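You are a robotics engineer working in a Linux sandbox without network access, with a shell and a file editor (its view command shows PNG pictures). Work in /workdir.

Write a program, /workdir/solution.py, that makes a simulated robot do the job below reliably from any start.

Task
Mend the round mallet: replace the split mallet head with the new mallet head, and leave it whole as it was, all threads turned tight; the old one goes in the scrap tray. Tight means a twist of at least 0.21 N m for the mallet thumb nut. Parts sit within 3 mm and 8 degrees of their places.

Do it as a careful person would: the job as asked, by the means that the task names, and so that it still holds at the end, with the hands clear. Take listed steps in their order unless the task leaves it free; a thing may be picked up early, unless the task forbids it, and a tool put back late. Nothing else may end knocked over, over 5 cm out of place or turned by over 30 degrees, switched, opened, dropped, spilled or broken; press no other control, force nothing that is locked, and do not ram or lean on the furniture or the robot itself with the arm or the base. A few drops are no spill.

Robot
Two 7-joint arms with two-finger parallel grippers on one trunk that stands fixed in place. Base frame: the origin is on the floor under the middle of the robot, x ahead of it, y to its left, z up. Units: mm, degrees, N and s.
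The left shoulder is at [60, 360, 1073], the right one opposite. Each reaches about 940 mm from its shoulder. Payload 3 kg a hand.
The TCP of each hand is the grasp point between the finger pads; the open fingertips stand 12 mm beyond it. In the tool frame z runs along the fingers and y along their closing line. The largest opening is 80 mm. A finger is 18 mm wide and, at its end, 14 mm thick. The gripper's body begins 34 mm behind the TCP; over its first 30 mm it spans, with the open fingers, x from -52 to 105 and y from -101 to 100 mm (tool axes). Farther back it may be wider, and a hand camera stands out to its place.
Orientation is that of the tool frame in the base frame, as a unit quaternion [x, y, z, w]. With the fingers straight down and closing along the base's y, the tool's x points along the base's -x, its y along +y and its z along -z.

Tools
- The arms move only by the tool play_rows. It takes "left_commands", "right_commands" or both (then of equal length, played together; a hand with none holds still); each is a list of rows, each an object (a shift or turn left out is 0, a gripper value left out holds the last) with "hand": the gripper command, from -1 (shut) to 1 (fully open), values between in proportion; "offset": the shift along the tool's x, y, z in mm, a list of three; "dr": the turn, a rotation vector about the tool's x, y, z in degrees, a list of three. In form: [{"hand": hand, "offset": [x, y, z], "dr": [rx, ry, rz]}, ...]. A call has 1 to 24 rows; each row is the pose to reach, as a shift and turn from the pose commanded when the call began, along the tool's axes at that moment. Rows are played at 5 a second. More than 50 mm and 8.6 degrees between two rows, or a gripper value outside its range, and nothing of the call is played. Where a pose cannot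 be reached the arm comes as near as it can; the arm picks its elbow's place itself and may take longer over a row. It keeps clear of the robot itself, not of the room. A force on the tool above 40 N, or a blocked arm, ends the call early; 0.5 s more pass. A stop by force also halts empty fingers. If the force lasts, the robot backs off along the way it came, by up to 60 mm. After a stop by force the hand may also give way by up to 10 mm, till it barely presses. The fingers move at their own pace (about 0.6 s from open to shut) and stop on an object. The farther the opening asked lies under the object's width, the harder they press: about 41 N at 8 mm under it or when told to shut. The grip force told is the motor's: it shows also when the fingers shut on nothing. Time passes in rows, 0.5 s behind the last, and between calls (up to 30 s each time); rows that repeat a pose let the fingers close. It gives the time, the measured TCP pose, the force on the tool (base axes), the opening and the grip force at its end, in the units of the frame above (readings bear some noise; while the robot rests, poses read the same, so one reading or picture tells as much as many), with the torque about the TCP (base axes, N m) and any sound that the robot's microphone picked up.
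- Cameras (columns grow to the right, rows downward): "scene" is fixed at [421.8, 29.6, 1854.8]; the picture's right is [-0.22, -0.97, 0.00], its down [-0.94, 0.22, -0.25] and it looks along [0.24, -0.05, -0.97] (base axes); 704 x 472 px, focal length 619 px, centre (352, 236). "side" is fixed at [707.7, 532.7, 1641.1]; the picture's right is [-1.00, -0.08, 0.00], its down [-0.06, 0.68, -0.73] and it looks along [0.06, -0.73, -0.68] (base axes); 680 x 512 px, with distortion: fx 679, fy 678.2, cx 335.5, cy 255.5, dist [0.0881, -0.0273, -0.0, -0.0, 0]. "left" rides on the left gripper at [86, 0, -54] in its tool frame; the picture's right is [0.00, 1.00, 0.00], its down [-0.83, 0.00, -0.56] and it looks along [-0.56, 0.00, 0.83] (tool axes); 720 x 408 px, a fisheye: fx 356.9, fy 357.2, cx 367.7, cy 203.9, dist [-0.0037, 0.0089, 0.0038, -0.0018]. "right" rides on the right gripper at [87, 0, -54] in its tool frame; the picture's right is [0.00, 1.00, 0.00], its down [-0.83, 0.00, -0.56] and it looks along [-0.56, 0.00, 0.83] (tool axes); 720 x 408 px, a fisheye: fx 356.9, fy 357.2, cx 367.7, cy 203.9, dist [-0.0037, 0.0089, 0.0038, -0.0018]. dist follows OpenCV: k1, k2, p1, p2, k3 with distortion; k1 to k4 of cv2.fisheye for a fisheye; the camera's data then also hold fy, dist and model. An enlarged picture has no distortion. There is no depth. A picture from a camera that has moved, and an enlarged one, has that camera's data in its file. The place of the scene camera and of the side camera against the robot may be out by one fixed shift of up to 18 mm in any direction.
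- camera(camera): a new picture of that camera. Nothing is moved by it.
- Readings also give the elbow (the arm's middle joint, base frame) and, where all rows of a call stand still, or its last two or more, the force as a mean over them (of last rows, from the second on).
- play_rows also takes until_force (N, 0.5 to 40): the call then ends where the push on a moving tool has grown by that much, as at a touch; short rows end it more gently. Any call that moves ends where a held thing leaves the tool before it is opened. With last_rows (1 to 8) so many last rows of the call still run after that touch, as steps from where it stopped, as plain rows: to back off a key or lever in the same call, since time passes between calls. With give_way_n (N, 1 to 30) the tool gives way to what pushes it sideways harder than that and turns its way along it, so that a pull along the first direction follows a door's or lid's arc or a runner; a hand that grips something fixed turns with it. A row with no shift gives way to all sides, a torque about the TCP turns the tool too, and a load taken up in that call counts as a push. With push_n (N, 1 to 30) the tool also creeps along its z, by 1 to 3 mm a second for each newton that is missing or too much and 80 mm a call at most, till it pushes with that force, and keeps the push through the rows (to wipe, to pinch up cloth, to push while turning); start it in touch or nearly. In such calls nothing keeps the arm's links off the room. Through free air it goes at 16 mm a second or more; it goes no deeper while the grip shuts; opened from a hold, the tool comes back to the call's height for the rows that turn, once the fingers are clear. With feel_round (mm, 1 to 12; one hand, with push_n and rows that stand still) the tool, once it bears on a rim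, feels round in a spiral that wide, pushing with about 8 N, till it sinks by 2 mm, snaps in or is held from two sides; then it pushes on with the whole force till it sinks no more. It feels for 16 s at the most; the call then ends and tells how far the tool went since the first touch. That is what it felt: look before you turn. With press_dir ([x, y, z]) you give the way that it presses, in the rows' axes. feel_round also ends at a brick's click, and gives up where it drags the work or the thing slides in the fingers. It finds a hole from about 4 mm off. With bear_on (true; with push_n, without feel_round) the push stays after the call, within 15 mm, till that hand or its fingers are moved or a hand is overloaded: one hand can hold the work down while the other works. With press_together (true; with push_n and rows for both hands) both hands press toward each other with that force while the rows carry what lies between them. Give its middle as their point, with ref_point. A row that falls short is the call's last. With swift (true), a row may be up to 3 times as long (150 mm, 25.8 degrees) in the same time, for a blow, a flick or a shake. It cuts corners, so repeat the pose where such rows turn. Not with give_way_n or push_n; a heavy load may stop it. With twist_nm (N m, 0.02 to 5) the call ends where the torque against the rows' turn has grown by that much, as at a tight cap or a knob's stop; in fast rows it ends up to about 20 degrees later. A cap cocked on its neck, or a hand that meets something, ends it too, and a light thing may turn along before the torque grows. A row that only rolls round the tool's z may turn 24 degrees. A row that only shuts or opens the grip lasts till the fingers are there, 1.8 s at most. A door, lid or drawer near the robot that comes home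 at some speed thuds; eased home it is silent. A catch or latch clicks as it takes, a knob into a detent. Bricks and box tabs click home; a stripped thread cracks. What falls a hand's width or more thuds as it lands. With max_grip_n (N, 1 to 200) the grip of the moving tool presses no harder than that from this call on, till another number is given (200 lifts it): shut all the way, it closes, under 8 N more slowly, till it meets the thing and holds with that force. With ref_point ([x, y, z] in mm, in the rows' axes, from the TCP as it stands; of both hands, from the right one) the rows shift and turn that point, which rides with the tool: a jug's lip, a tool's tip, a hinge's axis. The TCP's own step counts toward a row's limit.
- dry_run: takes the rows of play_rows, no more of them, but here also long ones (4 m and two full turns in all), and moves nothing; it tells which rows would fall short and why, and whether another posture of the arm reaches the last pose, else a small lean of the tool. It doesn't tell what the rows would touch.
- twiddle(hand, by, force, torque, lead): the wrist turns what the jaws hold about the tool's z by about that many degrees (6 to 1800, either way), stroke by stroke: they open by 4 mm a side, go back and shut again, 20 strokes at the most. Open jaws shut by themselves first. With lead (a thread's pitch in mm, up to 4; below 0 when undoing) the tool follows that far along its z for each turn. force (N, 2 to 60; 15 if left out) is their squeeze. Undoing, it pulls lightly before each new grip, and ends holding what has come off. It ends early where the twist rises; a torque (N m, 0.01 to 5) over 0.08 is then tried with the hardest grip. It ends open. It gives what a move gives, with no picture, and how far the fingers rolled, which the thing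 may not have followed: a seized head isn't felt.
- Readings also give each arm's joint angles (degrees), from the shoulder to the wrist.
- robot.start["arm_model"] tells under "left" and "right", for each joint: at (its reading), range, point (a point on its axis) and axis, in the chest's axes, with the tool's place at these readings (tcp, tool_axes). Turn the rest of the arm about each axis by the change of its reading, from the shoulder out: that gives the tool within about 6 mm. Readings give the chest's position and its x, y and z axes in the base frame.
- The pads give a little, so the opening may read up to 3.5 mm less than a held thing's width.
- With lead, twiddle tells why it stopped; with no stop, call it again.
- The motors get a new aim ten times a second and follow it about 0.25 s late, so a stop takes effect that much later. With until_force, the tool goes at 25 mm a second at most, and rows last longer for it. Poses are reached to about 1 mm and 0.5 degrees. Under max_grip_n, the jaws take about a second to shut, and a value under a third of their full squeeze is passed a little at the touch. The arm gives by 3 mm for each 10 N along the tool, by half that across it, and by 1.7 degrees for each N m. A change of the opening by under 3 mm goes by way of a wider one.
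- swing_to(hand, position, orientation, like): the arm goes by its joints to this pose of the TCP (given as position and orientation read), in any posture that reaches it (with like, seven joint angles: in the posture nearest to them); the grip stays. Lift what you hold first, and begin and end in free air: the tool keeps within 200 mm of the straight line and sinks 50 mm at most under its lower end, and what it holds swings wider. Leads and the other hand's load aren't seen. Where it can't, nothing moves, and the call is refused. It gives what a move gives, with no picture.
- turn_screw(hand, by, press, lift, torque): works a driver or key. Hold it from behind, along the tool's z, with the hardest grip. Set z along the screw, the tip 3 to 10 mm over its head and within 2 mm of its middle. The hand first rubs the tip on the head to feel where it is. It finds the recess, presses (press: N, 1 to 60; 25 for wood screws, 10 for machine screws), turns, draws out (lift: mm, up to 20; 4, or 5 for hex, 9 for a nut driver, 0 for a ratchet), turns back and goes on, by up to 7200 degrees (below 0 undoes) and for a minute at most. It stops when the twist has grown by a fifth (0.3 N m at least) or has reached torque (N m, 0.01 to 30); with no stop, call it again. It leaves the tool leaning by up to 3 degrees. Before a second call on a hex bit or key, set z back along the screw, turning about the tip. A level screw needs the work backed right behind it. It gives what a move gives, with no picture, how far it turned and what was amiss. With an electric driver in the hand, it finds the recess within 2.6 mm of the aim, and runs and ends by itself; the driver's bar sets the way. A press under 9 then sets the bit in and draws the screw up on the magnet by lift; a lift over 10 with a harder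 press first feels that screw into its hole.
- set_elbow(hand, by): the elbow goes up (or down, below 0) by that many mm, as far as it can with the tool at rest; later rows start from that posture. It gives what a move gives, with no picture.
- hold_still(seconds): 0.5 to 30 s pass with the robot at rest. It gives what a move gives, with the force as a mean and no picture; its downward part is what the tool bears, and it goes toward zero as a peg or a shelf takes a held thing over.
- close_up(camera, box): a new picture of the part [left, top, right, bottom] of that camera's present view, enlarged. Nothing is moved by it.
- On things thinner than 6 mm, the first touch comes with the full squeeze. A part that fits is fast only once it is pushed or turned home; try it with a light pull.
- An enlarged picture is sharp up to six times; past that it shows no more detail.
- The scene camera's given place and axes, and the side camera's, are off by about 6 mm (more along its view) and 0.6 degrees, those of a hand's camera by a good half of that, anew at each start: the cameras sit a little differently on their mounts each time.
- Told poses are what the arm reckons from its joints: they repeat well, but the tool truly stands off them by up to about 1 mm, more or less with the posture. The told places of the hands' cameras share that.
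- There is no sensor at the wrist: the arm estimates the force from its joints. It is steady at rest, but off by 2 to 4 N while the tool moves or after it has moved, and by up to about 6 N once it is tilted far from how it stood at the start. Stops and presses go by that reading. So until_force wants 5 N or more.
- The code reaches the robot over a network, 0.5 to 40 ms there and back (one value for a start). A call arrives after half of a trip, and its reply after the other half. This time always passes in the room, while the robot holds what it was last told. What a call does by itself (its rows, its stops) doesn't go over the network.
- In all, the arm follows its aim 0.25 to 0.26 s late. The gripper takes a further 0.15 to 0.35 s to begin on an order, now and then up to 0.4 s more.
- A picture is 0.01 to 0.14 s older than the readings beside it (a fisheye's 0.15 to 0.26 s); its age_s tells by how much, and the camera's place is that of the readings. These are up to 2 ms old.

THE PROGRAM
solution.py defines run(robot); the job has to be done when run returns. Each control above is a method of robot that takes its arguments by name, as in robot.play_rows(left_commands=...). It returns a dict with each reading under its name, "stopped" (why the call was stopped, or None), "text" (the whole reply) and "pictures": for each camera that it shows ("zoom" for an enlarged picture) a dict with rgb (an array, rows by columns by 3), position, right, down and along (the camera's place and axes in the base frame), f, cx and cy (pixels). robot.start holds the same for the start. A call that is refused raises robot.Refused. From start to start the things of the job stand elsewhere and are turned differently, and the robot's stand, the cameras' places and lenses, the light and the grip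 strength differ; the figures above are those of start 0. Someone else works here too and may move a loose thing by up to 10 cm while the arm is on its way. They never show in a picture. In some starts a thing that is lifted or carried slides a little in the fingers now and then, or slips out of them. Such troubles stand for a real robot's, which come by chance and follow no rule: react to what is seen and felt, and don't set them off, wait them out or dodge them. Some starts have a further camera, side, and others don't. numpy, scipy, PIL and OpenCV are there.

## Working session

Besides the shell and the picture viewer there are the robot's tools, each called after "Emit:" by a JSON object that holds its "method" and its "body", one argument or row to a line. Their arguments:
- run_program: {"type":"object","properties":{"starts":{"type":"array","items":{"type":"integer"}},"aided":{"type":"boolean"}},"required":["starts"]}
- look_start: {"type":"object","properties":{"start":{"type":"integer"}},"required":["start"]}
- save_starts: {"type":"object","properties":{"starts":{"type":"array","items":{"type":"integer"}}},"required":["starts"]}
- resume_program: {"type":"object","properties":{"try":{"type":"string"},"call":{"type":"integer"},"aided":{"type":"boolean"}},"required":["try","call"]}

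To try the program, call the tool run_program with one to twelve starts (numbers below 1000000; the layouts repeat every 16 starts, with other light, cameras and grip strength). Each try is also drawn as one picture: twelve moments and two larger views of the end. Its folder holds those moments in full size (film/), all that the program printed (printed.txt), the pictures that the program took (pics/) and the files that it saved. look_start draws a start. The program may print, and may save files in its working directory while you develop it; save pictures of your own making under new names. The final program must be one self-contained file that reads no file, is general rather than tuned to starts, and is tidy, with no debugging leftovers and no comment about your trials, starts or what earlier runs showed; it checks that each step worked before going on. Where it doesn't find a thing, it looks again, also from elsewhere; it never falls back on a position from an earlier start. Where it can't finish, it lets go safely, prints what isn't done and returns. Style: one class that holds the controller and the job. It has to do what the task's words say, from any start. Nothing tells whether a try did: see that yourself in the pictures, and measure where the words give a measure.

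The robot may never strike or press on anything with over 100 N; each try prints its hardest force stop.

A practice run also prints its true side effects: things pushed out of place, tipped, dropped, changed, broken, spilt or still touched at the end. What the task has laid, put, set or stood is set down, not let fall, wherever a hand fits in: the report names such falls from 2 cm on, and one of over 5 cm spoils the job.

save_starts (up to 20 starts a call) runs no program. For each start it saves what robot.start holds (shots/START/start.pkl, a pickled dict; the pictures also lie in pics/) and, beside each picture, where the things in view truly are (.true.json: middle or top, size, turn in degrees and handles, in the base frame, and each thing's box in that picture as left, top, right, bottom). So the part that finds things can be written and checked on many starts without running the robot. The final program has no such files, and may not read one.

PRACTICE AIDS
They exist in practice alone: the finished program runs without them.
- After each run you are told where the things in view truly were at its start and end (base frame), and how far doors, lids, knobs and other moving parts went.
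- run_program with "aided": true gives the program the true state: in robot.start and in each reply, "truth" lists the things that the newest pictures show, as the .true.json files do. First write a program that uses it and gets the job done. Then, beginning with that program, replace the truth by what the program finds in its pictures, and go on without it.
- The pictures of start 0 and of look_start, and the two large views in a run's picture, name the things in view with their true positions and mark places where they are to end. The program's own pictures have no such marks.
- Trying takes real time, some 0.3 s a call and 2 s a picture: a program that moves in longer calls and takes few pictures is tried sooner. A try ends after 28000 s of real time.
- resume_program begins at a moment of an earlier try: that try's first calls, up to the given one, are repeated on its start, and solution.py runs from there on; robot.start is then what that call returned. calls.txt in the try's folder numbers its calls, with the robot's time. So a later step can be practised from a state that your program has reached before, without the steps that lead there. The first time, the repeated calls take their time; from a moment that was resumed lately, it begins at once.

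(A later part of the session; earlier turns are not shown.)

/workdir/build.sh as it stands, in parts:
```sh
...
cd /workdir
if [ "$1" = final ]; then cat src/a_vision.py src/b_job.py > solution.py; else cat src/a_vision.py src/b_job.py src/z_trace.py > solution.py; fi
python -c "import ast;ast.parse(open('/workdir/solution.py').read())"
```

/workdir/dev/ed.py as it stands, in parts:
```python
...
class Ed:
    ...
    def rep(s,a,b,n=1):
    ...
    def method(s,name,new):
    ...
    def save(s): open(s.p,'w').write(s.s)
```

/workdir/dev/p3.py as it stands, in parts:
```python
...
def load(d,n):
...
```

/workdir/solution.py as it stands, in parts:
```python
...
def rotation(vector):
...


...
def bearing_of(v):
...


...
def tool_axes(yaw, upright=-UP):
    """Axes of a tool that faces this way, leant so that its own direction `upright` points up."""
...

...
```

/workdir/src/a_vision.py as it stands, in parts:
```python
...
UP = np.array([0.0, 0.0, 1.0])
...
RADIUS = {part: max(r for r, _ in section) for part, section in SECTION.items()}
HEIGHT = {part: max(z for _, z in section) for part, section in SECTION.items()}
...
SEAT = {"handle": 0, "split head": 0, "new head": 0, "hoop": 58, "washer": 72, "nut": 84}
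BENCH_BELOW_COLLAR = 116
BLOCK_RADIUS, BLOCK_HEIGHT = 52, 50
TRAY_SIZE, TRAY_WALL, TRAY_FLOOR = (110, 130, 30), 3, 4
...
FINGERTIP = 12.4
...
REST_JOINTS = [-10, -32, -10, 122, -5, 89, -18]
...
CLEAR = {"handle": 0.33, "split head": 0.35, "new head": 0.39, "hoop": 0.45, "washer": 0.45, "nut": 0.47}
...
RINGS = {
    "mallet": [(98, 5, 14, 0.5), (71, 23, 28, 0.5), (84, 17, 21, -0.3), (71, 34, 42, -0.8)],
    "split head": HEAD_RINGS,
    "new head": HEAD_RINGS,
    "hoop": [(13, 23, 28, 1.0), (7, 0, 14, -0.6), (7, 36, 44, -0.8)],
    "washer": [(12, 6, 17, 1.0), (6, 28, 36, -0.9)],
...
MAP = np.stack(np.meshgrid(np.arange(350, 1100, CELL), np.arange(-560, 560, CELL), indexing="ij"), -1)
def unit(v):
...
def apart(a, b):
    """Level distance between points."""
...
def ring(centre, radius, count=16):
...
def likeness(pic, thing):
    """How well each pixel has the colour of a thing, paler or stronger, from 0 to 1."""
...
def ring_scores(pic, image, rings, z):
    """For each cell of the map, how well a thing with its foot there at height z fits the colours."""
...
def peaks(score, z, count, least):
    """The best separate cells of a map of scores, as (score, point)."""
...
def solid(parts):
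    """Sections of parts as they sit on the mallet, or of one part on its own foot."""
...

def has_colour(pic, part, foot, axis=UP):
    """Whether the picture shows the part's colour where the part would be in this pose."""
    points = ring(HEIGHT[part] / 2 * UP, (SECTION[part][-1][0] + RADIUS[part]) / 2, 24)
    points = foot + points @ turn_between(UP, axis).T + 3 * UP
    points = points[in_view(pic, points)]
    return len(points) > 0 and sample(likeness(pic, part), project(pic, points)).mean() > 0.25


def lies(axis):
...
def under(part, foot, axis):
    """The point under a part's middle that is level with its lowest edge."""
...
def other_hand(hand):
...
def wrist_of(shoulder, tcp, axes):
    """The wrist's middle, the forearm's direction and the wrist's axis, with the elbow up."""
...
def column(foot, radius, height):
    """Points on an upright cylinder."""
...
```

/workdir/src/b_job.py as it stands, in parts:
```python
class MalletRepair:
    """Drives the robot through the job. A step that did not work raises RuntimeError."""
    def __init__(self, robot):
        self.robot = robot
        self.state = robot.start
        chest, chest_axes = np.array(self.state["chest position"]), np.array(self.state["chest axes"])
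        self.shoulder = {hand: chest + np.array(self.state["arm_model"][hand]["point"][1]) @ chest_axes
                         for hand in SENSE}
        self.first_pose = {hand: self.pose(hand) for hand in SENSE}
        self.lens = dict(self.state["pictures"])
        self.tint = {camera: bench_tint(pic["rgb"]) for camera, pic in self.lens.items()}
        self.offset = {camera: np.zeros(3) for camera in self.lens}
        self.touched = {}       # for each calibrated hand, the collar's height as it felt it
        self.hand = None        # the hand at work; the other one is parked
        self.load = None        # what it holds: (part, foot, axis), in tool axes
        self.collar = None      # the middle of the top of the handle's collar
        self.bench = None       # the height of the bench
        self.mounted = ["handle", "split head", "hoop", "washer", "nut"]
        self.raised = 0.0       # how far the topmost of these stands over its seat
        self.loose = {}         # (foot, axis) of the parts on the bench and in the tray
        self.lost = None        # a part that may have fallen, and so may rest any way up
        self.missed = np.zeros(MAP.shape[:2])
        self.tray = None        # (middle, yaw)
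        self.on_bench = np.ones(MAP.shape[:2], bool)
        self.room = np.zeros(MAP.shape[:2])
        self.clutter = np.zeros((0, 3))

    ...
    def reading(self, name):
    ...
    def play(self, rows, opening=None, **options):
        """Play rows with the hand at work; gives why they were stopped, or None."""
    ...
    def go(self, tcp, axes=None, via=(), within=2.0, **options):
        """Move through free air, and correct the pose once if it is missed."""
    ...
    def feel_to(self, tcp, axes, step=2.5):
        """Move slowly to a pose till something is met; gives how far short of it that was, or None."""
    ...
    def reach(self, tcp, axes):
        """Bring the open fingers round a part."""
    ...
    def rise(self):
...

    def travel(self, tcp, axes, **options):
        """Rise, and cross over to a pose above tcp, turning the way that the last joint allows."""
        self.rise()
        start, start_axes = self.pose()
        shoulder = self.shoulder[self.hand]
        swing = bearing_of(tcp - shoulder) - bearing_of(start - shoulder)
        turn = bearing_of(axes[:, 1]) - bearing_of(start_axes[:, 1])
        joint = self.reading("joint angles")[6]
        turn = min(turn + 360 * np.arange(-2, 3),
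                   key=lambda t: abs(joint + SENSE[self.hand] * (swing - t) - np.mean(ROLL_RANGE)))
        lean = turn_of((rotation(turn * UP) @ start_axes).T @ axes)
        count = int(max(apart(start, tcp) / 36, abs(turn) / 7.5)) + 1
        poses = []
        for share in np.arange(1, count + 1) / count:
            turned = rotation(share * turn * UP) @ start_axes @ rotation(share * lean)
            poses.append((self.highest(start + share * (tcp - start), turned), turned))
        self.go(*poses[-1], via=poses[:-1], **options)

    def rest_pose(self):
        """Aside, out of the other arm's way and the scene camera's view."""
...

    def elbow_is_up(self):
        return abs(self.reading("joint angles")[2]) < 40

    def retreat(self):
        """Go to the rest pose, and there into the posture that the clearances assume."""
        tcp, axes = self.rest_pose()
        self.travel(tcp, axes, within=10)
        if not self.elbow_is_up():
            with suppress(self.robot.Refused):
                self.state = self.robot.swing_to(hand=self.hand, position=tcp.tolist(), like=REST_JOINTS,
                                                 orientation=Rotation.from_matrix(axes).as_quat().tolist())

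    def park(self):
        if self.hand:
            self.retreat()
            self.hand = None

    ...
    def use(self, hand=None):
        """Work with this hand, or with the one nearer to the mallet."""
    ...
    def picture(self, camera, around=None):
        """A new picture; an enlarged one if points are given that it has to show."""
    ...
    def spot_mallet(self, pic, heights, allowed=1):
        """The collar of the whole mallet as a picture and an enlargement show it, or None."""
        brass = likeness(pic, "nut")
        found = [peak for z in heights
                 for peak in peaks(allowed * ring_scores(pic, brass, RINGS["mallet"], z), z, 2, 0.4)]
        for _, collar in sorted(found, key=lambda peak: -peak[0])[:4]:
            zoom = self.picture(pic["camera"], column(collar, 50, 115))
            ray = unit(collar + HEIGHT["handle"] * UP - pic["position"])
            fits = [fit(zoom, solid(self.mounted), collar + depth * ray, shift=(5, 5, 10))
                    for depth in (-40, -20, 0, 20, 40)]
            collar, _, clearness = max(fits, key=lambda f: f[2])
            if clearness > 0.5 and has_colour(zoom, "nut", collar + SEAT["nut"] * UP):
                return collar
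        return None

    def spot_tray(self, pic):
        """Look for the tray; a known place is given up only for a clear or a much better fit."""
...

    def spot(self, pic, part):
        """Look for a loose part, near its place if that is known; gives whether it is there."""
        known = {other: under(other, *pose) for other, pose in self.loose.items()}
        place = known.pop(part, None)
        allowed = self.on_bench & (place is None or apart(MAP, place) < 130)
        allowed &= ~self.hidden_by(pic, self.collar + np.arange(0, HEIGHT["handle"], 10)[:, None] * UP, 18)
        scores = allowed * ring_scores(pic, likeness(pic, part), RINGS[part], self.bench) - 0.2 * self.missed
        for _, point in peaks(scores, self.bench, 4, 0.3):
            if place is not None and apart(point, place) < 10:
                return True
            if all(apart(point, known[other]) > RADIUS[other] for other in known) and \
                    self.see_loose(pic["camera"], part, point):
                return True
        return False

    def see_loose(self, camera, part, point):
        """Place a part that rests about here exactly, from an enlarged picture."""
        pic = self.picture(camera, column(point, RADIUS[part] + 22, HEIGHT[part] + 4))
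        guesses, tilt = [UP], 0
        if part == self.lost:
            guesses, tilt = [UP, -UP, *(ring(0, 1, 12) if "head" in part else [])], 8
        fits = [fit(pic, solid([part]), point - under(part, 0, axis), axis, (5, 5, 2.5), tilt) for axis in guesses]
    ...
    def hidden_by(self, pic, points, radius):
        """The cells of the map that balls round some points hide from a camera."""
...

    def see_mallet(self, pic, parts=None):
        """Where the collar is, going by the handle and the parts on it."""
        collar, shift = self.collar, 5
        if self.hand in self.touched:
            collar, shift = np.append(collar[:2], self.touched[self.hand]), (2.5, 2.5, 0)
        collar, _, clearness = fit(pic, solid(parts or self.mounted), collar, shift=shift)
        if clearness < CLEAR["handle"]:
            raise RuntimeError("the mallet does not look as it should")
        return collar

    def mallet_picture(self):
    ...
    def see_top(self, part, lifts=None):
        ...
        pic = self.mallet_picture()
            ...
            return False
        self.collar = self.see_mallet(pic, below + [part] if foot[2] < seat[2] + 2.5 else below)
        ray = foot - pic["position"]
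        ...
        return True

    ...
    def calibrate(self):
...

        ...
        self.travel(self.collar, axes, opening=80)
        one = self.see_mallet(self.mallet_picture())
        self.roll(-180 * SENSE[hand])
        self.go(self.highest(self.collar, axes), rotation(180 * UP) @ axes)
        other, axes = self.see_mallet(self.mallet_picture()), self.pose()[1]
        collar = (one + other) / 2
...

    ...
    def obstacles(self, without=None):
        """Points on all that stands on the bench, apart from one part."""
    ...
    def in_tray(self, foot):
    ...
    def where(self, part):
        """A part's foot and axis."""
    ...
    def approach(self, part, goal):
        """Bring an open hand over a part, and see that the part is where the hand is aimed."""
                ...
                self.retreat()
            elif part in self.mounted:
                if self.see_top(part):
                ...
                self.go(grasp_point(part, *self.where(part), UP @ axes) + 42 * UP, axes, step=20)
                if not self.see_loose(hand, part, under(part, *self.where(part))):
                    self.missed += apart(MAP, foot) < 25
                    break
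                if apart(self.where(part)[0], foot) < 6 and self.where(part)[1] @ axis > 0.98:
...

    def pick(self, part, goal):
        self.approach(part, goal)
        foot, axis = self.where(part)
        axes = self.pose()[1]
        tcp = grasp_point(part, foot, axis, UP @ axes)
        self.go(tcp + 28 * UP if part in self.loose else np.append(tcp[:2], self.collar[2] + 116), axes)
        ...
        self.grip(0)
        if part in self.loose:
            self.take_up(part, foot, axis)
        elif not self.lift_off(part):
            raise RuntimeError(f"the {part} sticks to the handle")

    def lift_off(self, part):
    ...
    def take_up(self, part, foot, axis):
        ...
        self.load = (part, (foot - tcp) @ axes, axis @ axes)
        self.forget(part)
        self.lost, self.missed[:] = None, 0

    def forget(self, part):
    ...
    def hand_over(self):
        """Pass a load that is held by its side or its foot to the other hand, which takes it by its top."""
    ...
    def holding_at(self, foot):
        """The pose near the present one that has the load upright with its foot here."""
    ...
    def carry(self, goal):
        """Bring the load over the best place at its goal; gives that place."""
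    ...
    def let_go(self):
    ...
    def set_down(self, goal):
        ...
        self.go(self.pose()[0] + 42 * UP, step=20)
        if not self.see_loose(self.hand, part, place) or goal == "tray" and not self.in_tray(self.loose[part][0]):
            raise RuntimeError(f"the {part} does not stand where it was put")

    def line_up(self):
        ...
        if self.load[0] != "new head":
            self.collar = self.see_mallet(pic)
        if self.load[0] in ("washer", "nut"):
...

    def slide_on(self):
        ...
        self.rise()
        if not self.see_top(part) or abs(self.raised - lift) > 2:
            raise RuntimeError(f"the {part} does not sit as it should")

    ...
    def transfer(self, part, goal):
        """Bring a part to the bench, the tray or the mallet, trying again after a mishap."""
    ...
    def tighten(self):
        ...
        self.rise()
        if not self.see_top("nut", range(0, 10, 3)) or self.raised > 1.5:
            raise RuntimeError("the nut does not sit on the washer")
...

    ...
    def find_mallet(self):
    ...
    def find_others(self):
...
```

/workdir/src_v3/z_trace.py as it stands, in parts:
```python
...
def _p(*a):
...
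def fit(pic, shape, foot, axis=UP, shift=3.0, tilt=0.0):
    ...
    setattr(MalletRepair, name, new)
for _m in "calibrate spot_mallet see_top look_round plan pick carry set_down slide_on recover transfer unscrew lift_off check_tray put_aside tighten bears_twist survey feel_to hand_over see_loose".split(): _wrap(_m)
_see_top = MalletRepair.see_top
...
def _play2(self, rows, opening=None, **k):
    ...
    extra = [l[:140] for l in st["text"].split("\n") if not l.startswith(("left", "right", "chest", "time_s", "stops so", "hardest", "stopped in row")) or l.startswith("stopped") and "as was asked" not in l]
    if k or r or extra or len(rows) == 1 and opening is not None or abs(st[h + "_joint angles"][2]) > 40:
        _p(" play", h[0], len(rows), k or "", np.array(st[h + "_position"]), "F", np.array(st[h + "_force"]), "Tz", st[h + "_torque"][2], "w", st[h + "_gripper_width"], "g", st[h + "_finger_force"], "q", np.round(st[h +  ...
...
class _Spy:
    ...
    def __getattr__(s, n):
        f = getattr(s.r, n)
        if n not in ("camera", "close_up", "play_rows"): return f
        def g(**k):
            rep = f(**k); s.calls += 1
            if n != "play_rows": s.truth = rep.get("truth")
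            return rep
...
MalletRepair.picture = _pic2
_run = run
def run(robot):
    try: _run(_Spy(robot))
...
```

```bash
cd /workdir && python - <<'EOF'
import sys; sys.path.insert(0,'dev')
from ed import Ed
e=Ed('src/b_job.py')
e.rep('''    def travel(self, tcp, axes, **options):
        """Rise, and cross over to a pose above tcp, turning the way that the last joint allows."""
        self.rise()
''','''    def raise_elbow(self):
        """Bring the elbow back up if it has swung aside."""
        shoulder = self.shoulder[self.hand]
        aside = unit(np.cross(UP, wrist_of(shoulder, *self.pose())[0] - shoulder))
        if abs((self.reading("elbow") - shoulder) @ aside) > 45:
            with suppress(self.robot.Refused):
                self.state = self.robot.set_elbow(hand=self.hand, by=150)

    def cross_to(self, tcp, axes, **options):
        """Rise, and cross over to a pose above tcp, turning the way that the last joint allows."""
        self.rise()
        self.raise_elbow()
''')
e.method('elbow_is_up','')
e.method('retreat','''
    def travel(self, tcp, axes, **options):
        """Go to a pose above tcp, and be there in the posture that the clearances assume."""
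        self.cross_to(tcp, axes, **options)
        if abs(self.reading("joint angles")[2]) > 90:
            rest, rest_axes = self.rest_pose()
            self.cross_to(rest, rest_axes, within=10)
            with suppress(self.robot.Refused):
                self.state = self.robot.swing_to(hand=self.hand, position=rest.tolist(), like=REST_JOINTS,
                                                 orientation=Rotation.from_matrix(rest_axes).as_quat().tolist())
            self.cross_to(tcp, axes, **options)
        self.raise_elbow()
''')
e.rep('''            self.retreat()
            self.hand = None''','''            self.travel(*self.rest_pose(), within=10)
            self.hand = None''')
e.rep('''                self.retreat()
                self.spot_tray(self.picture("scene"))''','''                self.travel(self.collar, self.pose()[1])
                self.spot_tray(self.picture("scene"))''')
e.rep('''            if not self.elbow_is_up():
                self.retreat()
            elif part in self.mounted:''','''            if part in self.mounted:''')
e.method('spot','''
    def spot(self, pic, part):
        """Look for a loose part, near its place if that is known; gives whether it is there."""
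        known = {other: under(other, *pose) for other, pose in self.loose.items()}
        place = known.pop(part, None)
        allowed = self.on_bench & (place is None or apart(MAP, place) < 130)
        allowed &= ~self.hidden_by(pic, self.collar + np.arange(0, HEIGHT["handle"], 10)[:, None] * UP, 18)
        for other, point in known.items():
            allowed &= apart(MAP, point) > RADIUS[other]
        found = peaks(allowed * ring_scores(pic, likeness(pic, part), RINGS[part], self.bench), self.bench, 4, 0.3)
        if place is not None and any(apart(point, place) < 10 for _, point in found):
            return True
        sights = []
        for score, point in found:
            clearness, pose = self.look_at(pic["camera"], part, point)
            if pose:
                sights.append((clearness + 0.3 * score - 0.2 * sum(apart(point, p) < 25 for p in self.misses), pose))
        if sights:
            self.loose[part] = max(sights, key=lambda sight: sight[0])[1]
        return bool(sights)
''')
e.method('see_loose','''
    def look_at(self, camera, part, point):
        """Place a part that rests about here exactly; gives the clearness and its pose, or None for that."""
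        pic = self.picture(camera, column(point, RADIUS[part] + 22, HEIGHT[part] + 4))
        guesses, tilt = [UP], 0
        if part == self.lost:
            guesses, tilt = [UP, -UP, *(ring(0, 1, 12) if "head" in part else [])], 8
        fits = [fit(pic, solid([part]), point - under(part, 0, axis), axis, (5, 5, 2.5), tilt) for axis in guesses]
        foot, axis, clearness = max(fits, key=lambda f: f[2] + 0.015 * f[1][2])
        if abs(axis[2]) > np.cos(np.radians(8)):
            foot, axis = foot + (axis - np.sign(axis[2]) * UP) * HEIGHT[part] / 2, np.sign(axis[2]) * UP
        point = under(part, foot, axis)
        gap, ray = point[2] - self.bench - TRAY_FLOOR * self.in_tray(point), point - pic["position"]
        there = clearness > CLEAR[part] - 0.07 and abs(gap) < 12 and has_colour(pic, part, foot, axis)
        return clearness, (foot - ray * gap / ray[2], axis) if there else None

    def see_loose(self, part):
        """Whether the hand's camera finds a loose part about in its place; notes its exact pose."""
        pose = self.look_at(self.hand, part, under(part, *self.loose[part]))[1]
        if pose:
            self.loose[part] = pose
        return bool(pose)
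''')
e.rep('''                if not self.see_loose(hand, part, under(part, *self.where(part))):
                    self.missed += apart(MAP, foot) < 25
                    break''','''                if not self.see_loose(part):
                    break''')
e.rep('''        self.missed = np.zeros(MAP.shape[:2])
''','''        self.misses = []        # where it has been sought in vain
''')
e.rep('self.lost, self.missed[:] = None, 0','self.lost, self.misses = None, []')
e.rep('if not self.see_loose(self.hand, part, place) or goal','if not self.see_loose(part) or goal')
e.rep('''        self.forget(part)
        self.lost = part
''','''        if part in self.loose:
            self.misses.append(under(part, *self.loose[part]))
        self.forget(part)
        self.lost = part
''')
e.save()
e=Ed('src/z_trace.py')
e.rep('hand_over see_loose"','hand_over take_over look_at"')
e.rep('or abs(st[h + "_joint angles"][2]) > 40','or abs(st[h + "_joint angles"][2]) > 90')
e.rep('''        if n not in ("camera", "close_up", "play_rows"): return f''','''        if n not in ("camera", "close_up", "play_rows", "set_elbow", "swing_to"): return f''')
e.rep('''            if n != "play_rows": s.truth = rep.get("truth")''','''            if n in ("camera", "close_up"): s.truth = rep.get("truth")
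            elif n != "play_rows": _p(" ", n, np.round(rep[k["hand"] + "_joint angles"]).astype(int))''')
e.save()
EOF
./build.sh; grep -n "retreat\|missed\|see_loose" src/b_job.py
```

```text
71:        """Move through free air, and correct the pose once if it is missed."""
289:    def see_loose(self, part):
517:                if not self.see_loose(part):
644:        if not self.see_loose(part) or goal == "tray" and not self.in_tray(self.loose[part][0]):
```

```bash
cd /workdir && python - <<'EOF'
import sys; sys.path.insert(0,'dev')
from ed import Ed
e=Ed('src/b_job.py')
e.rep('''                self.travel(self.collar, self.pose()[1])
''','''                self.travel(*self.rest_pose(), within=10)
''')
e.save()
e=Ed('src/z_trace.py')
e.rep('''_run = run
''','''import pickle as _pk
_tr = MalletRepair.transfer
def _tr2(self, *a):
    d = {k: v for k, v in self.__dict__.items() if k not in ("robot", "state")}
    d["lens"] = {c: dict(p, rgb=np.zeros(p["rgb"].shape[:2] + (0,))) for c, p in self.lens.items()}
    d["room"] = self.room.astype(np.float16)
    _pk.dump(d, open("state%03d.pkl" % self.robot.calls, "wb")); _p("STATE", self.robot.calls)
    return _tr(self, *a)
MalletRepair.transfer = _tr2
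_run = run
''')
e.save()
EOF
cat > src/y_drop.py <<'EOF'

# ---- development: let parts fall on purpose
_dropped = set()
def _drop(self):
    part = self.load[0]; _dropped.add(part)
    s = self.shoulder[self.hand]
    cells, room = MAP[::10, ::10].reshape(-1, 2), self.room[::10, ::10].ravel()
    space = np.minimum(room, cdist(cells, self.obstacles()[:, :2]).min(1)) - 0.3 * np.maximum(apart(cells, s) - 720, 0)
    place = np.append(cells[space.argmax()], self.collar[2] + 175)
    b = bearing_of(place - s); axes = tool_axes(b + 180)
    self.travel(place, axes, within=8); self.go(place, axes, within=8)
    side = rotation(b * UP)[:, 1]
    try: self.go(place, rotation(-_TILT * side) @ axes, within=30)
    except RuntimeError as e: _p("tilt", e)
    self.play([{}, {}, {}, {}], 80); _p("DROPPED", part, place)
    self.go(place, axes, within=30)
    raise RuntimeError("dropped on purpose")
_TILT = 105
_sd = MalletRepair.set_down
def _sd2(self, goal):
    if self.load[0] not in _dropped: _drop(self)
    return _sd(self, goal)
MalletRepair.set_down = _sd2
_so = MalletRepair.slide_on
def _so2(self):
    if self.load[0] not in _dropped: _drop(self)
    return _so(self)
MalletRepair.slide_on = _so2
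EOF
./build.sh; cat src/y_drop.py >> solution.py
```

```text
(no output)
```

Emit:
{"method": "run_program", "body": {
  "starts": [2,3,11,13],
  "aided": true
}}

```text
start 2: the program ran to its end; ended at 761 s after 407 calls; force stops 0; side effects: none; picture: runs/017_start2/film.png
truly, at the start (base frame, mm): new mallet head middle [745.0, 4.0, 886.0], turned -178.0 degrees; brass hoop middle [615.0, -130.0, 1031.0], turned -90.0 degrees; crown washer middle [615.0, -130.0, 1044.0], turned -90.0 degrees; mallet thumb nut middle [615.0, -130.0, 1057.0], turned -90.0 degrees; split mallet head middle [615.0, -130.0, 1002.0], turned -90.0 degrees; mallet scrap top [830.0, -253.0, 854.0], turned -90.0 degrees; mallet handle middle [615.0, -130.0, 961.0], turned -90.0 degrees
truly, at the end (base frame, mm): new mallet head middle [615.0, -131.0, 1002.0], turned -169.0 degrees; brass hoop middle [615.0, -131.0, 1031.0], turned -147.0 degrees; crown washer middle [615.0, -131.0, 1044.0], turned -72.0 degrees; mallet thumb nut middle [615.0, -130.0, 1057.0], turned -137.0 degrees; split mallet head middle [835.0, -255.0, 890.0], turned -134.0 degrees; mallet scrap top [830.0, -253.0, 854.0], turned -90.0 degrees
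Trying again: the arm does not reach its pose.
Trying again: the arm does not reach its pose.
Trying again: the arm does not reach its pose.
Trying again: the arm does not reach its pose.
Trying again: the arm does not reach its pose.
Trying again: the nut does not sit on the washer.
Trying again: the nut does not sit on the washer.
Stopped: the nut does not sit on the washer. Not done: screw the nut tight, check the tray.

start 3: the program ran to its end; ended at 229 s after 127 calls; force stops 0; side effects: none; picture: runs/017_start3/film.png
truly, at the start (base frame, mm): new mallet head middle [663.0, 101.0, 886.0], turned -48.0 degrees; brass hoop middle [565.0, -30.0, 1031.0], turned -90.0 degrees; crown washer middle [565.0, -30.0, 1044.0], turned -90.0 degrees; mallet thumb nut middle [565.0, -30.0, 1057.0], turned -90.0 degrees; split mallet head middle [565.0, -30.0, 1002.0], turned -90.0 degrees; mallet scrap top [718.0, -74.0, 854.0], turned 173.0 degrees; mallet handle middle [565.0, -30.0, 961.0], turned -90.0 degrees; large carving blank middle [980.0, 170.0, 1470.0], turned 111.0 degrees
truly, at the end (base frame, mm): new mallet head middle [663.0, 101.0, 886.0], turned -48.0 degrees; brass hoop middle [564.0, -31.0, 1031.0], turned -89.0 degrees; crown washer middle [565.0, -31.0, 1044.0], turned -89.0 degrees; mallet thumb nut middle [555.0, 120.0, 865.0], turned 134.0 degrees; split mallet head middle [565.0, -30.0, 1002.0], turned -89.0 degrees; mallet scrap top [718.0, -74.0, 854.0], turned 173.0 degrees
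Trying again: dropped on purpose.
Trying again: the nut is not where it was.
Trying again: the nut is not where it was.
Trying again: the nut is not where it was.
Trying again: the nut is not where it was.
Stopped: the nut is not where it was. Not done: take the nut off, take the washer off, take the hoop off, put the split head in the tray, put the new head on, put the hoop on, put the washer on, screw the nut tight, check the tray.

start 11: the program ran to its end; ended at 274 s after 164 calls; force stops 0; side effects: none; picture: runs/017_start11/film.png
truly, at the start (base frame, mm): new mallet head middle [738.0, 135.0, 886.0], turned 121.0 degrees; brass hoop middle [615.0, 20.0, 1031.0], turned -90.0 degrees; crown washer middle [615.0, 20.0, 1044.0], turned -90.0 degrees; mallet thumb nut middle [615.0, 20.0, 1057.0], turned -90.0 degrees; split mallet head middle [615.0, 20.0, 1002.0], turned -90.0 degrees; mallet scrap top [763.0, -26.0, 854.0], turned 84.0 degrees; mallet handle middle [615.0, 20.0, 961.0], turned -90.0 degrees
truly, at the end (base frame, mm): new mallet head middle [738.0, 135.0, 886.0], turned 121.0 degrees; brass hoop middle [615.0, 20.0, 1031.0], turned -89.0 degrees; crown washer middle [615.0, 20.0, 1044.0], turned -89.0 degrees; mallet thumb nut middle [784.0, 442.0, 865.0], turned 97.0 degrees; split mallet head middle [615.0, 20.0, 1002.0], turned -89.0 degrees; mallet scrap top [763.0, -26.0, 854.0], turned 84.0 degrees
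Trying again: dropped on purpose.
Trying again: the nut is not where it was.
Trying again: the nut is not where it was.
Trying again: the nut is not where it was.
Trying again: the nut is not where it was.
Stopped: the nut is not where it was. Not done: take the nut off, take the washer off, take the hoop off, put the split head in the tray, put the new head on, put the hoop on, put the washer on, screw the nut tight, check the tray.

start 13: the program ran to its end; ended at 73 s after 53 calls; force stops 0; side effects: none; picture: runs/017_start13/film.png
truly, at the start (base frame, mm): new mallet head middle [761.0, -72.0, 886.0], turned 163.0 degrees; brass hoop middle [615.0, -80.0, 1031.0], turned -90.0 degrees; crown washer middle [615.0, -80.0, 1044.0], turned -90.0 degrees; mallet thumb nut middle [615.0, -80.0, 1057.0], turned -90.0 degrees; split mallet head middle [615.0, -80.0, 1002.0], turned -90.0 degrees; mallet scrap top [830.0, -203.0, 854.0], turned -90.0 degrees; mallet handle middle [615.0, -80.0, 961.0], turned -90.0 degrees
truly, at the end (base frame, mm): new mallet head middle [761.0, -72.0, 886.0], turned 163.0 degrees; brass hoop middle [615.0, -80.0, 1031.0], turned -90.0 degrees; crown washer middle [615.0, -80.0, 1044.0], turned -90.0 degrees; mallet thumb nut middle [615.0, -80.0, 1057.0], turned -90.0 degrees; split mallet head middle [615.0, -80.0, 1002.0], turned -90.0 degrees; mallet scrap top [830.0, -203.0, 854.0], turned -90.0 degrees
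Trying again: the mallet does not look as it should.
Trying again: the mallet does not look as it should.
Stopped: the mallet does not look as it should. Not done: find the mallet, find the tray and the new head, take the nut off, take the washer off, take the hoop off, put the split head in the tray, put the new head on, put the hoop on, put the washer on, screw the nut tight, check the tray.
```

```bash
cd /workdir; cut -c1-230 runs/017_start13/trace.txt | head -40
```

```text
   3.4    set_elbow [-10 -31 -10 122  -5  89 -19]
   6.4  pic#1 call 4 scene wide 
   6.4  > spot_mallet pic arr
   6.4   pic#2 call 5 scene zoom [(newhea,[761,-72],850),(brahoo,[615,-80],1024),(crowas,[615,-80],1038),(malnut,[615,-80],1050),(splhea,[615,-80],966)]
   6.4   fit#2 5 [628.5 -89.  957. ] d [ 0.4 -2.6 14.2] e0.78
   6.4   fit#2 5 [628.6 -88.8 954.6] d [-0.5 -4.3 31.7] e0.78
   6.4   fit#2 5 [628.6 -88.6 952.8] d [-1.4 -6.1 49.7] e0.77
   6.4   fit#2 5 [630.9 -84.4 918.4] d [-0.1 -3.8 35.2] e0.61
   6.4   fit#2 5 [631.1 -83.  867.5] d [-0.8 -4.4  4.1] e0.48
   6.4  < spot_mallet [628.5 -89.  957. ] cpu1.5
   6.4  > calibrate
  11.6   pic#3 call 7 right wide 
  11.6   > spot_mallet pic [932. 957. 982.] arr
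  11.6    pic#4 call 8 right zoom [(newhea,[761,-72],850),(brahoo,[615,-80],1024),(crowas,[615,-80],1038),(malnut,[615,-80],1050),(splhea,[615,-80],966),(malhan,[615,-80],858)]
  11.6    fit#4 5 [623.6 -79.1 961.9] d [ 15.   10.8 -30.3] e0.66
  11.6    fit#4 5 [623.7 -79.1 961.7] d [  6.9   5.9 -12.9] e0.66
  11.6    fit#4 5 [623.7 -79.1 961.6] d [-1.3  0.9  4.6] e0.66
  11.6    fit#4 5 [623.8 -79.  961.5] d [-9.4 -4.  22.1] e0.65
  11.6    fit#4 5 [645.7 -65.2 917.5] d [ 4.4  4.9 -4.4] e0.37
  11.6   < spot_mallet [623.7 -79.1 961.7] cpu1.1
  13.8   pic#5 call 10 right zoom [(newhea,[761,-72],850),(brahoo,[615,-80],1024),(crowas,[615,-80],1038),(malnut,[615,-80],1050),(splhea,[615,-80],966),(malhan,[615,-80],858)]
  13.8   fit#5 5 [624.1 -78.6 961.5] d [ 0.4  0.5 -0.2] e0.62
  17.2   pic#6 call 13 right zoom [(newhea,[761,-72],850),(brahoo,[615,-80],1024),(crowas,[615,-80],1038),(malnut,[615,-80],1050),(splhea,[615,-80],966),(malhan,[615,-80],858)]
  17.2   fit#6 5 [616.2 -76.3 961.9] d [-7.5  2.7  0.2] e0.22
  17.2   !! calibrate RuntimeError('the mallet does not look as it should')
  26.2  pic#7 call 18 scene wide 
  26.2  > spot_mallet pic arr
  26.2   pic#8 call 19 scene zoom [(newhea,[761,-72],850),(brahoo,[615,-80],1024),(crowas,[615,-80],1038),(malnut,[615,-80],1050),(splhea,[615,-80],966)]
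  26.2   fit#8 5 [628.5 -89.  957.1] d [ 0.4 -2.6 14.2] e0.78
  26.2   fit#8 5 [628.6 -88.7 954.6] d [-0.5 -4.3 31.6] e0.78
  26.2   fit#8 5 [628.7 -88.5 952.4] d [-1.3 -6.  49.3] e0.77
  26.2   fit#8 5 [630.9 -84.3 918.3] d [-0.1 -3.8 35.1] e0.61
  26.2   fit#8 5 [631.8 -82.9 865.7] d [-0.2 -4.2  2.4] e0.48
  26.2  < spot_mallet [628.5 -89.  957.1] cpu1.4
  26.2  > calibrate
  31.2     set_elbow [ 1 14 29 88 -7 80  5]
  32.4   pic#9 call 22 right wide 
  32.4   > spot_mallet pic [932.1 957.1 982.1] arr
  32.4    pic#10 call 23 right zoom [(newhea,[761,-72],850),(brahoo,[615,-80],1024),(crowas,[615,-80],1038),(malnut,[615,-80],1050),(splhea,[615,-80],966),(malhan,[615,-80],858)]
  32.4    fit#10 5 [623.7 -79.  962. ] d [ 14.7  11.  -30.3] e0.66
```

```bash
cd /workdir && awk '/DROPPED/{f=1} f' runs/017_start3/trace.txt | cut -c1-250 | head -50; echo; awk '/transfer nut mallet/{f=1} f' runs/017_start2/trace.txt | cut -c1-250 | head -90
```

```text
 124.1   DROPPED nut [ 550.   115.  1141.7]
 127.2   > recover nut
 127.9     play r 1  [ 549.8  115.  1141.7] F [1.9 3.  0.9] Tz 0.01 w 79.6 g 0.1 q [  -4   51   83   73  -51   95 -156] 
 127.9    > survey nut
 127.9       set_elbow [  22   26   30   76  -12   81 -173]
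 137.1     pic#14 call 72 scene wide 
 137.1     > look_at scene nut [555.  122.5 850.7]
 137.1      pic#15 call 73 scene zoom [(newhea,[663,101],850),(brahoo,[564,-31],1024),(crowas,[565,-31],1038),(malnut,[555,120],844,90),(splhea,[565,-30],966)]
 137.1      fit#15 1 [550.9 116.1 850.7] d [-4.1 -6.4 -0. ] tilt [ 3.6 -2.4] e0.36
 137.1      fit#15 1 [557.5 124.5 864.8] d [2.5 2.  0.1] tilt [ 2.3 -2.3] e0.44
 137.1     < look_at (0.44,([557.8 124.2 864.7],[-0. -0. -1.]))
 137.1     > look_at scene nut [587.5 -60.  850.7]
 137.1      pic#16 call 74 scene zoom [(newhea,[663,101],850),(brahoo,[564,-31],1024),(crowas,[565,-31],1038),(malnut,[555,120],844,90),(splhea,[565,-30],966)]
 137.1      fit#16 1 [579.9 -69.2 850.4] d [-7.6 -9.2 -0.3] tilt [-5.   4.6] e0.26
 137.1      fit#16 1 [586.4 -66.6 865. ] d [-1.1 -6.6  0.3] tilt [10.5 -3.2] e0.32
 137.1     < look_at (0.32,None)
 137.1   > pick nut bench
 137.1    > plan nut [557.8 124.2 864.7] [-0. -0. -1.] bench
 137.1    < plan (left,yaw-40/lean15.0)
 137.1    > calibrate
 137.1       set_elbow [ -5 -32 -14 122  -7  89 -17]
 142.6     pic#17 call 77 left zoom [(newhea,[663,101],850),(brahoo,[564,-31],1024),(crowas,[565,-31],1038),(malnut,[555,120],844,90),(splhea,[565,-30],966),(malhan,[565,-30],858)]
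 142.6     fit#17 4 [569.2 -32.1 970. ] d [ 3.8 -2.8  3.3] e0.59
 146.1     pic#18 call 80 left zoom [(newhea,[663,101],850),(brahoo,[564,-31],1024),(crowas,[565,-31],1038),(malnut,[555,120],844,90),(splhea,[565,-30],966),(malhan,[565,-30],858)]
 146.1     fit#18 4 [560.2 -30.1 969.2] d [-5.2 -0.7  2.5] e0.63
 147.7     > feel_to [ 561.   -35.9 1072. ] yaw143/lean0.1
 150.6       play l 13 {'until_force': 7} [ 561.4  -35.9 1077.4] F [ 0.1 -0.1  1.5] Tz 0.07 w 0.0 g 33.5 q [   6   19   37   97  -12   68 -171] 
 150.6     < feel_to 5.38
 157.8    > look_round
 157.8     pic#19 call 86 left wide 
 157.8    < look_round False cpu1.0
 161.7    > look_at left nut [557.8 124.2 850.7]
 161.7     pic#20 call 88 left zoom [(newhea,[663,101],850),(brahoo,[564,-31],1024),(crowas,[565,-31],1038),(malnut,[555,120],844,90),(splhea,[565,-30],966),(malhan,[565,-30],858)]
 161.7     fit#20 1 [561.9 125.9 850.1] d [ 4.1  1.7 -0.6] tilt [-0.1 -5.6] e0.24
 161.7     fit#20 1 [563.5 107.3 865.9] d [  5.7 -16.8   1.2] tilt [-13.9  15.8] e0.29
 161.7    < look_at (0.29,None)
 161.7    !! pick RuntimeError('the nut is not where it was')
 161.7   > recover nut
 162.7     play l 1  [557.2 124.3 909.1] F [-1.7  0.3  0.5] Tz 0.08 w 48.0 g 0.1 q [  2  11  22 137  -1  18 -16] 
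 165.6    > survey nut
 168.7     pic#21 call 92 scene wide 
 168.7     > look_at scene nut [555.  122.5 850. ]
 168.7      pic#22 call 93 scene zoom [(newhea,[663,101],850),(brahoo,[564,-31],1024),(crowas,[565,-31],1038),(malnut,[555,120],844,90),(splhea,[565,-30],966)]
 168.7      fit#22 1 [551.1 116.3 849.4] d [-3.9 -6.2 -0.6] tilt [ 4.9 -3.6] e0.35
 168.7      fit#22 1 [553.7 121.1 864. ] d [-1.3 -1.4 -0. ] tilt [8.9 2.6] e0.43
 168.7     < look_at (0.43,([553.3 120.9 866.1],[ 0.2  0.  -1. ]))
 168.7   > pick nut bench
 168.7    > plan nut [553.3 120.9 866.1] [ 0.2  0.  -1. ] bench
 168.7    < plan (left,yaw-41/lean15.0)
 173.1    > look_round

 325.9  > transfer nut mallet
 325.9   > pick nut mallet
 325.9    > plan nut [ 675.7 -260.5  849.3] [0. 0. 1.] mallet
 325.9    < plan (right,yaw84/lean0.0)
 329.0    > look_round
 329.0     pic#52 call 199 right wide 
 329.0    < look_round False
 332.9    > look_at right nut [ 675.7 -260.5  849.3]
 332.9     pic#53 call 201 right zoom [(newhea,[615,-130],966),(brahoo,[614,-131],1024),(crowas,[615,-131],1038),(malnut,[675,-259],850),(splhea,[835,-255],854),(malhan,[615,-130],858)]
 332.9     fit#53 1 [ 675.6 -259.3  848. ] d [-0.2  1.2 -1.3] e0.61
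 332.9    < look_at (0.61,([ 675.5 -260.3  849.3],[0. 0. 1.]))
 334.0    > feel_to [ 675.5 -260.3  863.2] yaw84/lean0.0
 336.4      play r 9 {'until_force': 7} [ 676.2 -260.1  862.9] F [-0.4 -1.5  0. ] Tz 0.03 w 47.8 g 0.1 q [  7  29   3 111  -2  40 -74] 
 337.5     play r 1  [ 676.2 -260.1  863. ] F [ 0.2 -1.7  0.7] Tz 0.03 w 28.7 g 40.2 q [  7  29   3 111  -2  40 -74] 
 337.5   > slide_on
 337.5    > carry mallet
 342.4    < carry [ 614.4 -131.8 1049.3]
 343.4    pic#54 call 208 right zoom [(newhea,[615,-130],966),(brahoo,[614,-131],1024),(crowas,[615,-131],1038),(malnut,[616,-131],1089,1),(splhea,[835,-255],854),(malhan,[615,-130],858)]
 343.4    fit#54 1 [ 615.9 -131.7 1088.6] d [ 0.9  0.5 -0.2] tilt [0.3 1.6] e0.67
 344.5    pic#55 call 210 right zoom [(newhea,[615,-130],966),(brahoo,[614,-131],1024),(crowas,[615,-131],1038),(malnut,[614,-131],1089,1),(splhea,[835,-255],854),(malhan,[615,-130],858)]
 344.5    fit#55 1 [ 614.4 -131.6 1087.9] d [ 0.4 -0.1 -0.3] tilt [ 0.1 -0.2] e0.69
 344.5    fit#55 4 [ 614.8 -131.8  965.3] d [0.3 0.1 0. ] e0.53
 344.5    fit#55 1 [ 615.2 -130.7  965.3] d [0.4 1.  0. ] e0.60
 346.8    > feel_to [ 614.6 -131.2 1067.6] yaw83/lean0.9
 349.1      play r 8 {'until_force': 7} [ 614.5 -130.1 1070.6] F [-0.2 -0.7  0.5] Tz -0.09 w 28.7 g 39.7 q [ 13   9  10 108  -1  63 -60] 
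 349.1    < feel_to 3.24
 350.2     play r 1  [ 614.4 -130.1 1070.6] F [-0.6 -0.9  0.4] Tz -0.05 w 47.8 g 0.1 q [ 13   9  10 108  -1  63 -60] 
 351.4    > see_top nut
 351.4     pic#56 call 216 right zoom [(newhea,[614,-130],966),(brahoo,[614,-131],1024),(crowas,[615,-130],1038),(malnut,[615,-130],1057),(splhea,[835,-255],854),(malhan,[615,-130],858)]
 351.4     fit#56 1 [ 614.9 -129.7 1055.5] d [ 0.1  2.  -1.9] e0.66
 351.4     fit#56 4 [ 614.3 -132.   965.3] d [-0.5 -0.3  0. ] e0.46
 351.4    < see_top True
 351.4       raised 9.05 collar [ 614.3 -132.   965.3]
 351.4  > tighten
 354.3   > see_top nut
 354.3    pic#57 call 218 right zoom [(newhea,[614,-130],966),(brahoo,[614,-131],1024),(crowas,[615,-130],1038),(malnut,[615,-130],1057),(splhea,[835,-255],854),(malhan,[615,-130],858)]
 354.3    fit#57 1 [ 615.9 -130.3 1055.7] d [ 1.6  1.7 -2.7] e0.70
 354.3    fit#57 4 [ 614.4 -131.9  965.3] d [0.1 0.2 0. ] e0.48
 354.3   < see_top True
 354.3      raised 8.82 collar [ 614.4 -131.9  965.3]
 358.4   > feel_to [ 614.4 -131.9 1072. ] yaw-148/lean0.0
 360.3     play r 7 {'until_force': 7} [ 614.6 -132.1 1071.5] F [-1.2  0.3  1.6] Tz 0.03 w 39.8 g 0.2 q [   6    9   17  107   -3   64 -188] 
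 364.2    play r 14 {'twist_nm': 0.25} [ 614.7 -132.1 1070.7] F [ 1.4 -0.7  1.4] Tz -0.21 w 29.1 g 40.0 q [ 22   9   0 107   0  64  98] 
 372.6    play r 14 {'twist_nm': 0.25} [ 614.4 -131.7 1069.9] F [ 0.5 -0.6  0.7] Tz -0.08 w 28.7 g 40.5 q [ 20   9   2 108   0  64  98] 
 380.7    play r 14 {'twist_nm': 0.25} [ 614.7 -132.  1069.2] F [0.1 0.2 1. ] Tz -0.07 w 29.1 g 40.1 q [ 19   9   3 107   0  64  98] 
 388.9    play r 14 {'twist_nm': 0.25} [ 615.1 -132.2 1068.5] F [0.9 0.1 1.7] Tz -0.07 w 28.9 g 39.6 q [ 22   9   0 107   0  64  98] 
 397.0    play r 14 {'twist_nm': 0.25} [ 614.5 -132.2 1066.3] F [-0.2 -0.8  0.3] Tz -0.14 w 28.7 g 40.3 q [ 20   9   2 108   0  63  98] 
 405.0    play r 14 {'twist_nm': 0.25} [ 615.1 -131.9 1066.4] F [ 0.9 -0.3  0.3] Tz -0.07 w 29.1 g 39.9 q [ 19   9   3 108   0  63  98] 
 413.3    play r 14 {'twist_nm': 0.25} [ 614.3 -131.9 1064.7] F [1.5 0.  1.8] Tz -0.19 w 28.7 g 40.1 q [ 23   9  -1 108   0  63  98] 
 421.6    play r 14 {'twist_nm': 0.25} [ 614.5 -131.2 1064.2] F [-0.3  0.9  1.3] Tz -0.25 w 28.7 g 39.9 q [ 18   9   5 108   0  62  40] ['stopped in row 13 (right hand): the torque grew by the amount asked; the commanded pose is now the measured one'
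 421.6   > bears_twist 0.32
 425.7     play r 1  [ 614.2 -132.2 1064.8] F [-0.8  0.3 -1.6] Tz -0.13 w 28.9 g 40.0 q [ 13   9  10 108  -2  63 -43] 
 427.3     play r 23 {'twist_nm': 0.32} [ 613.9 -132.2 1064.8] F [ 0.6 -1.1  0.3] Tz -0.09 w 28.9 g 40.0 q [ 13   9  10 108  -2  63 -40] ['stopped in row 6 (right hand): the torque grew by the amount asked; the commanded pose is now the measured one'
 427.3   < bears_twist True
 428.4    play r 1  [ 613.9 -132.1 1064.8] F [ 0.2 -0.4  0.2] Tz -0.11 w 47.9 g 0.1 q [ 13   9  10 108  -2  63 -40] 
 429.8   > see_top nut range(0, 10, 3)
 429.8    pic#58 call 250 right zoom [(newhea,[615,-131],966),(brahoo,[615,-131],1024),(crowas,[615,-131],1038),(malnut,[615,-130],1050),(splhea,[835,-255],854),(malhan,[615,-130],858)]
 429.8    fit#58 1 [ 615.6 -129.8 1047.8] d [ 1.3  2.  -1.5] e0.65
 429.8    fit#58 1 [ 615.6 -129.9 1047.9] d [ 1.3  2.  -4.4] e0.65
 429.8    fit#58 1 [ 615.6 -129.9 1047.9] d [ 1.2  1.9 -7.4] e0.65
 429.8    fit#58 1 [ 614.7 -131.7 1059.6] d [0.3 0.2 1.3] e0.20
 429.8    fit#58 5 [ 614.9 -132.   965.3] d [ 0.5 -0.2  0. ] e0.49
 429.8   < see_top True
 429.8      raised 1.51 collar [ 614.9 -132.   965.3]
 429.8   !! tighten RuntimeError('the nut does not sit on the washer')
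 429.8  > recover nut
 431.1    play r 1  [ 613.7 -131.8 1110.5] F [-1.5  0.3  1.4] Tz -0.03 w 47.9 g 0.0 q [ 13   7  10 104  -1  69 -40] 
 433.1   > see_top nut range(0, 19, 5)
 433.1    pic#59 call 253 right zoom [(newhea,[615,-131],966),(brahoo,[615,-131],1024),(crowas,[615,-131],1038),(malnut,[615,-130],1050),(splhea,[835,-255],854),(malhan,[615,-130],858)]
 433.1    fit#59 1 [ 616.3 -130.5 1047.7] d [ 1.5  1.5 -1.6] e0.67
 433.1    fit#59 1 [ 616.3 -130.5 1047.7] d [ 1.4  1.5 -6.6] e0.67
 433.1    fit#59 1 [ 614.3 -131.6 1059.7] d [-0.5  0.5  0.4] e0.21
 433.1    fit#59 1 [ 613.5 -132.2 1060.9] d [-1.3 -0.2 -3.4] e0.20
 433.1    fit#59 5 [ 615.  -132.2  965.3] d [ 0.2 -0.1  0. ] e0.49
 433.1   < see_top True
 433.1      raised 0.81 collar [ 615.  -132.2  965.3]
 433.1  STATE 253
 433.1  > transfer nut mallet
 433.1   > unscrew
 434.6    > see_top nut
 434.6     pic#60 call 255 right zoom [(newhea,[615,-131],966),(brahoo,[615,-131],1024),(crowas,[615,-131],1038),(malnut,[615,-130],1050),(splhea,[835,-255],854),(malhan,[615,-130],858)]
 434.6     fit#60 1 [ 616.  -130.5 1048. ] d [ 1.   1.7 -2.1] e0.67
 434.6     fit#60 5 [ 614.9 -132.2  965.3] d [-0.1  0.   0. ] e0.49
 434.6    < see_top True
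 434.6       raised 1.02 collar [ 614.9 -132.2  965.3]
 438.0    > feel_to [ 614.9 -132.2 1064.2] yaw-78/lean0.0
 440.0      play r 7 {'until_force': 7} [ 615.4 -132.3 1063.8] F [-0.7 -0.4  0. ] Tz 0.05 w 40.0 g 0.0 q [ 19   9   3 108   0  63 100] 
 499.5    > lift_off nut
 501.0     pic#61 call 282 right zoom [(newhea,[615,-131],966),(brahoo,[615,-132],1024),(crowas,[615,-131],1038),(malnut,[616,-131],1062,1),(splhea,[835,-255],854),(malhan,[615,-130],858)]
 501.0     fit#61 4 [ 615.3 -132.7  965.2] d [ 0.4 -0.5 -0.1] e0.53
```

```bash
cd /workdir && python - <<'EOF'
import sys; sys.path.insert(0,'dev')
from ed import Ed
e=Ed('src/a_vision.py')
e.rep('''def has_colour(''','''def best_fit(pic, shape, guesses, shift, tilt=0.0):
    """The clearest of the fits from several guesses at (foot, axis); upright wins a near tie."""
    fits = [fit(pic, shape, foot, axis, shift, tilt) for foot, axis in guesses]
    return max(fits, key=lambda found: found[2] + 0.015 * found[1][2])


def has_colour(''')
e.rep('''BENCH_BELOW_COLLAR = 116
''','''SEAT_PLAY = 3
BENCH_BELOW_COLLAR = 116
''')
e.save()
e=Ed('src/b_job.py')
e.rep('''            fits = [fit(zoom, solid(self.mounted), collar + depth * ray, shift=(5, 5, 10))
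                    for depth in (-40, -20, 0, 20, 40)]
            collar, _, clearness = max(fits, key=lambda f: f[2])
''','''            guesses = [(collar + depth * ray, UP) for depth in (-40, -20, 0, 20, 40)]
            collar, _, clearness = best_fit(zoom, solid(self.mounted), guesses, (5, 5, 10))
''')
e.rep('''        guesses, tilt = [UP], 0
        if part == self.lost:
            guesses, tilt = [UP, -UP, *(ring(0, 1, 12) if "head" in part else [])], 8
        fits = [fit(pic, solid([part]), point - under(part, 0, axis), axis, (5, 5, 2.5), tilt) for axis in guesses]
        foot, axis, clearness = max(fits, key=lambda f: f[2] + 0.015 * f[1][2])
''','''        ways, tilt = ([UP, -UP, *ring(0, 1, 12)], 8) if part == self.lost else ([UP], 0)
        guesses = [(point - under(part, 0, axis), axis) for axis in ways]
        foot, axis, clearness = best_fit(pic, solid([part]), guesses, (5, 5, 2.5), tilt)
''')
e.method('see_mallet','''
    def see_mallet(self, pic, parts):
        """Where the collar is, going by the handle and these parts on it."""
        collar = np.append(self.collar[:2], self.touched[self.hand])
        collar, _, clearness = fit(pic, solid(parts), collar, shift=(2.5, 2.5, 0))
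        if clearness < CLEAR["handle"]:
            raise RuntimeError("the mallet does not look as it should")
        return collar

    def sight_mallet(self):
        """Where the collar is according to a camera that may still be well off."""
        pic = self.picture(self.hand, column(self.collar + 5 * UP, 54, HEIGHT["handle"]))
        guesses = [(foot, UP) for foot in (self.collar, *ring(self.collar, 9, 6), *ring(self.collar, 18, 12))]
        collar, _, clearness = best_fit(pic, solid(self.mounted), guesses, 5)
        if clearness < CLEAR["handle"]:
            raise RuntimeError("the hand's camera does not find the mallet")
        return collar
''')
e.rep("one = self.see_mallet(self.mallet_picture())","one = self.sight_mallet()")
e.rep("other, axes = self.see_mallet(self.mallet_picture()), self.pose()[1]","other, axes = self.sight_mallet(), self.pose()[1]")
e.rep("self.collar = self.see_mallet(pic)","self.collar = self.see_mallet(pic, self.mounted)")
e.rep("abs(self.raised - lift) > 2:","abs(self.raised - lift) > SEAT_PLAY:")
e.rep("or self.raised > 1.5:","or self.raised > SEAT_PLAY:")
e.rep("if foot[2] < seat[2] + 2.5 else below","if foot[2] < seat[2] + SEAT_PLAY else below")
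e.rep('''    def pick(self, part, goal):
        self.approach(part, goal)
        foot, axis = self.where(part)
        axes = self.pose()[1]
''','''    def topple(self, part):
        """Push a flat part that stands on its edge over onto its foot."""
        foot, axis = self.where(part)
        tcp, axes = foot + (RADIUS[part] / 2 + FINGERTIP) * UP, self.pose()[1]
        self.go(tcp + 32 * axis + 30 * UP, opening=0)
        self.reach(tcp + 32 * axis, axes)
        self.feel_to(tcp - 10 * axis, axes, step=5)

    def pick(self, part, goal):
        self.approach(part, goal)
        foot, axis = self.where(part)
        if lies(axis) and HEIGHT[part] < RADIUS[part]:
            self.topple(part)
            raise RuntimeError(f"the {part} stood on its edge")
        axes = self.pose()[1]
''')
e.save()
EOF
cat > src/y_flip.py <<'EOF'

# ---- development: put parts down the wrong way up on purpose
_dropped = set()
def _drop(self):
    part, foot, axis = self.load; _dropped.add(part)
    me = self.hand
    if other_hand(me) not in self.touched: raise SystemExit("calibrate first")
    self.load = (part, foot + HEIGHT[part] * axis, -axis)
    self.see_load = lambda pic: None
    try:
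        self.hand_over()
    finally:
        del self.see_load
    place = self.carry("bench")
    self.go(*self.holding_at(place + 35 * UP), step=20)
    self.feel_to(*self.holding_at(place - 8 * UP))
    self.let_go(); _p("DROPPED", part, place)
    raise RuntimeError("flipped on purpose")
_sd = MalletRepair.set_down
def _sd2(self, goal):
    if self.load[0] not in _dropped: _drop(self)
    return _sd(self, goal)
MalletRepair.set_down = _sd2
def _mend(self):
    self.find_mallet(); self.use("left"); self.use("right"); self.find_others()
    self.transfer("new head", "bench")
MalletRepair.mend = _mend
EOF
./build.sh; cat src/y_flip.py >> solution.py
```

```text
(no output)
```

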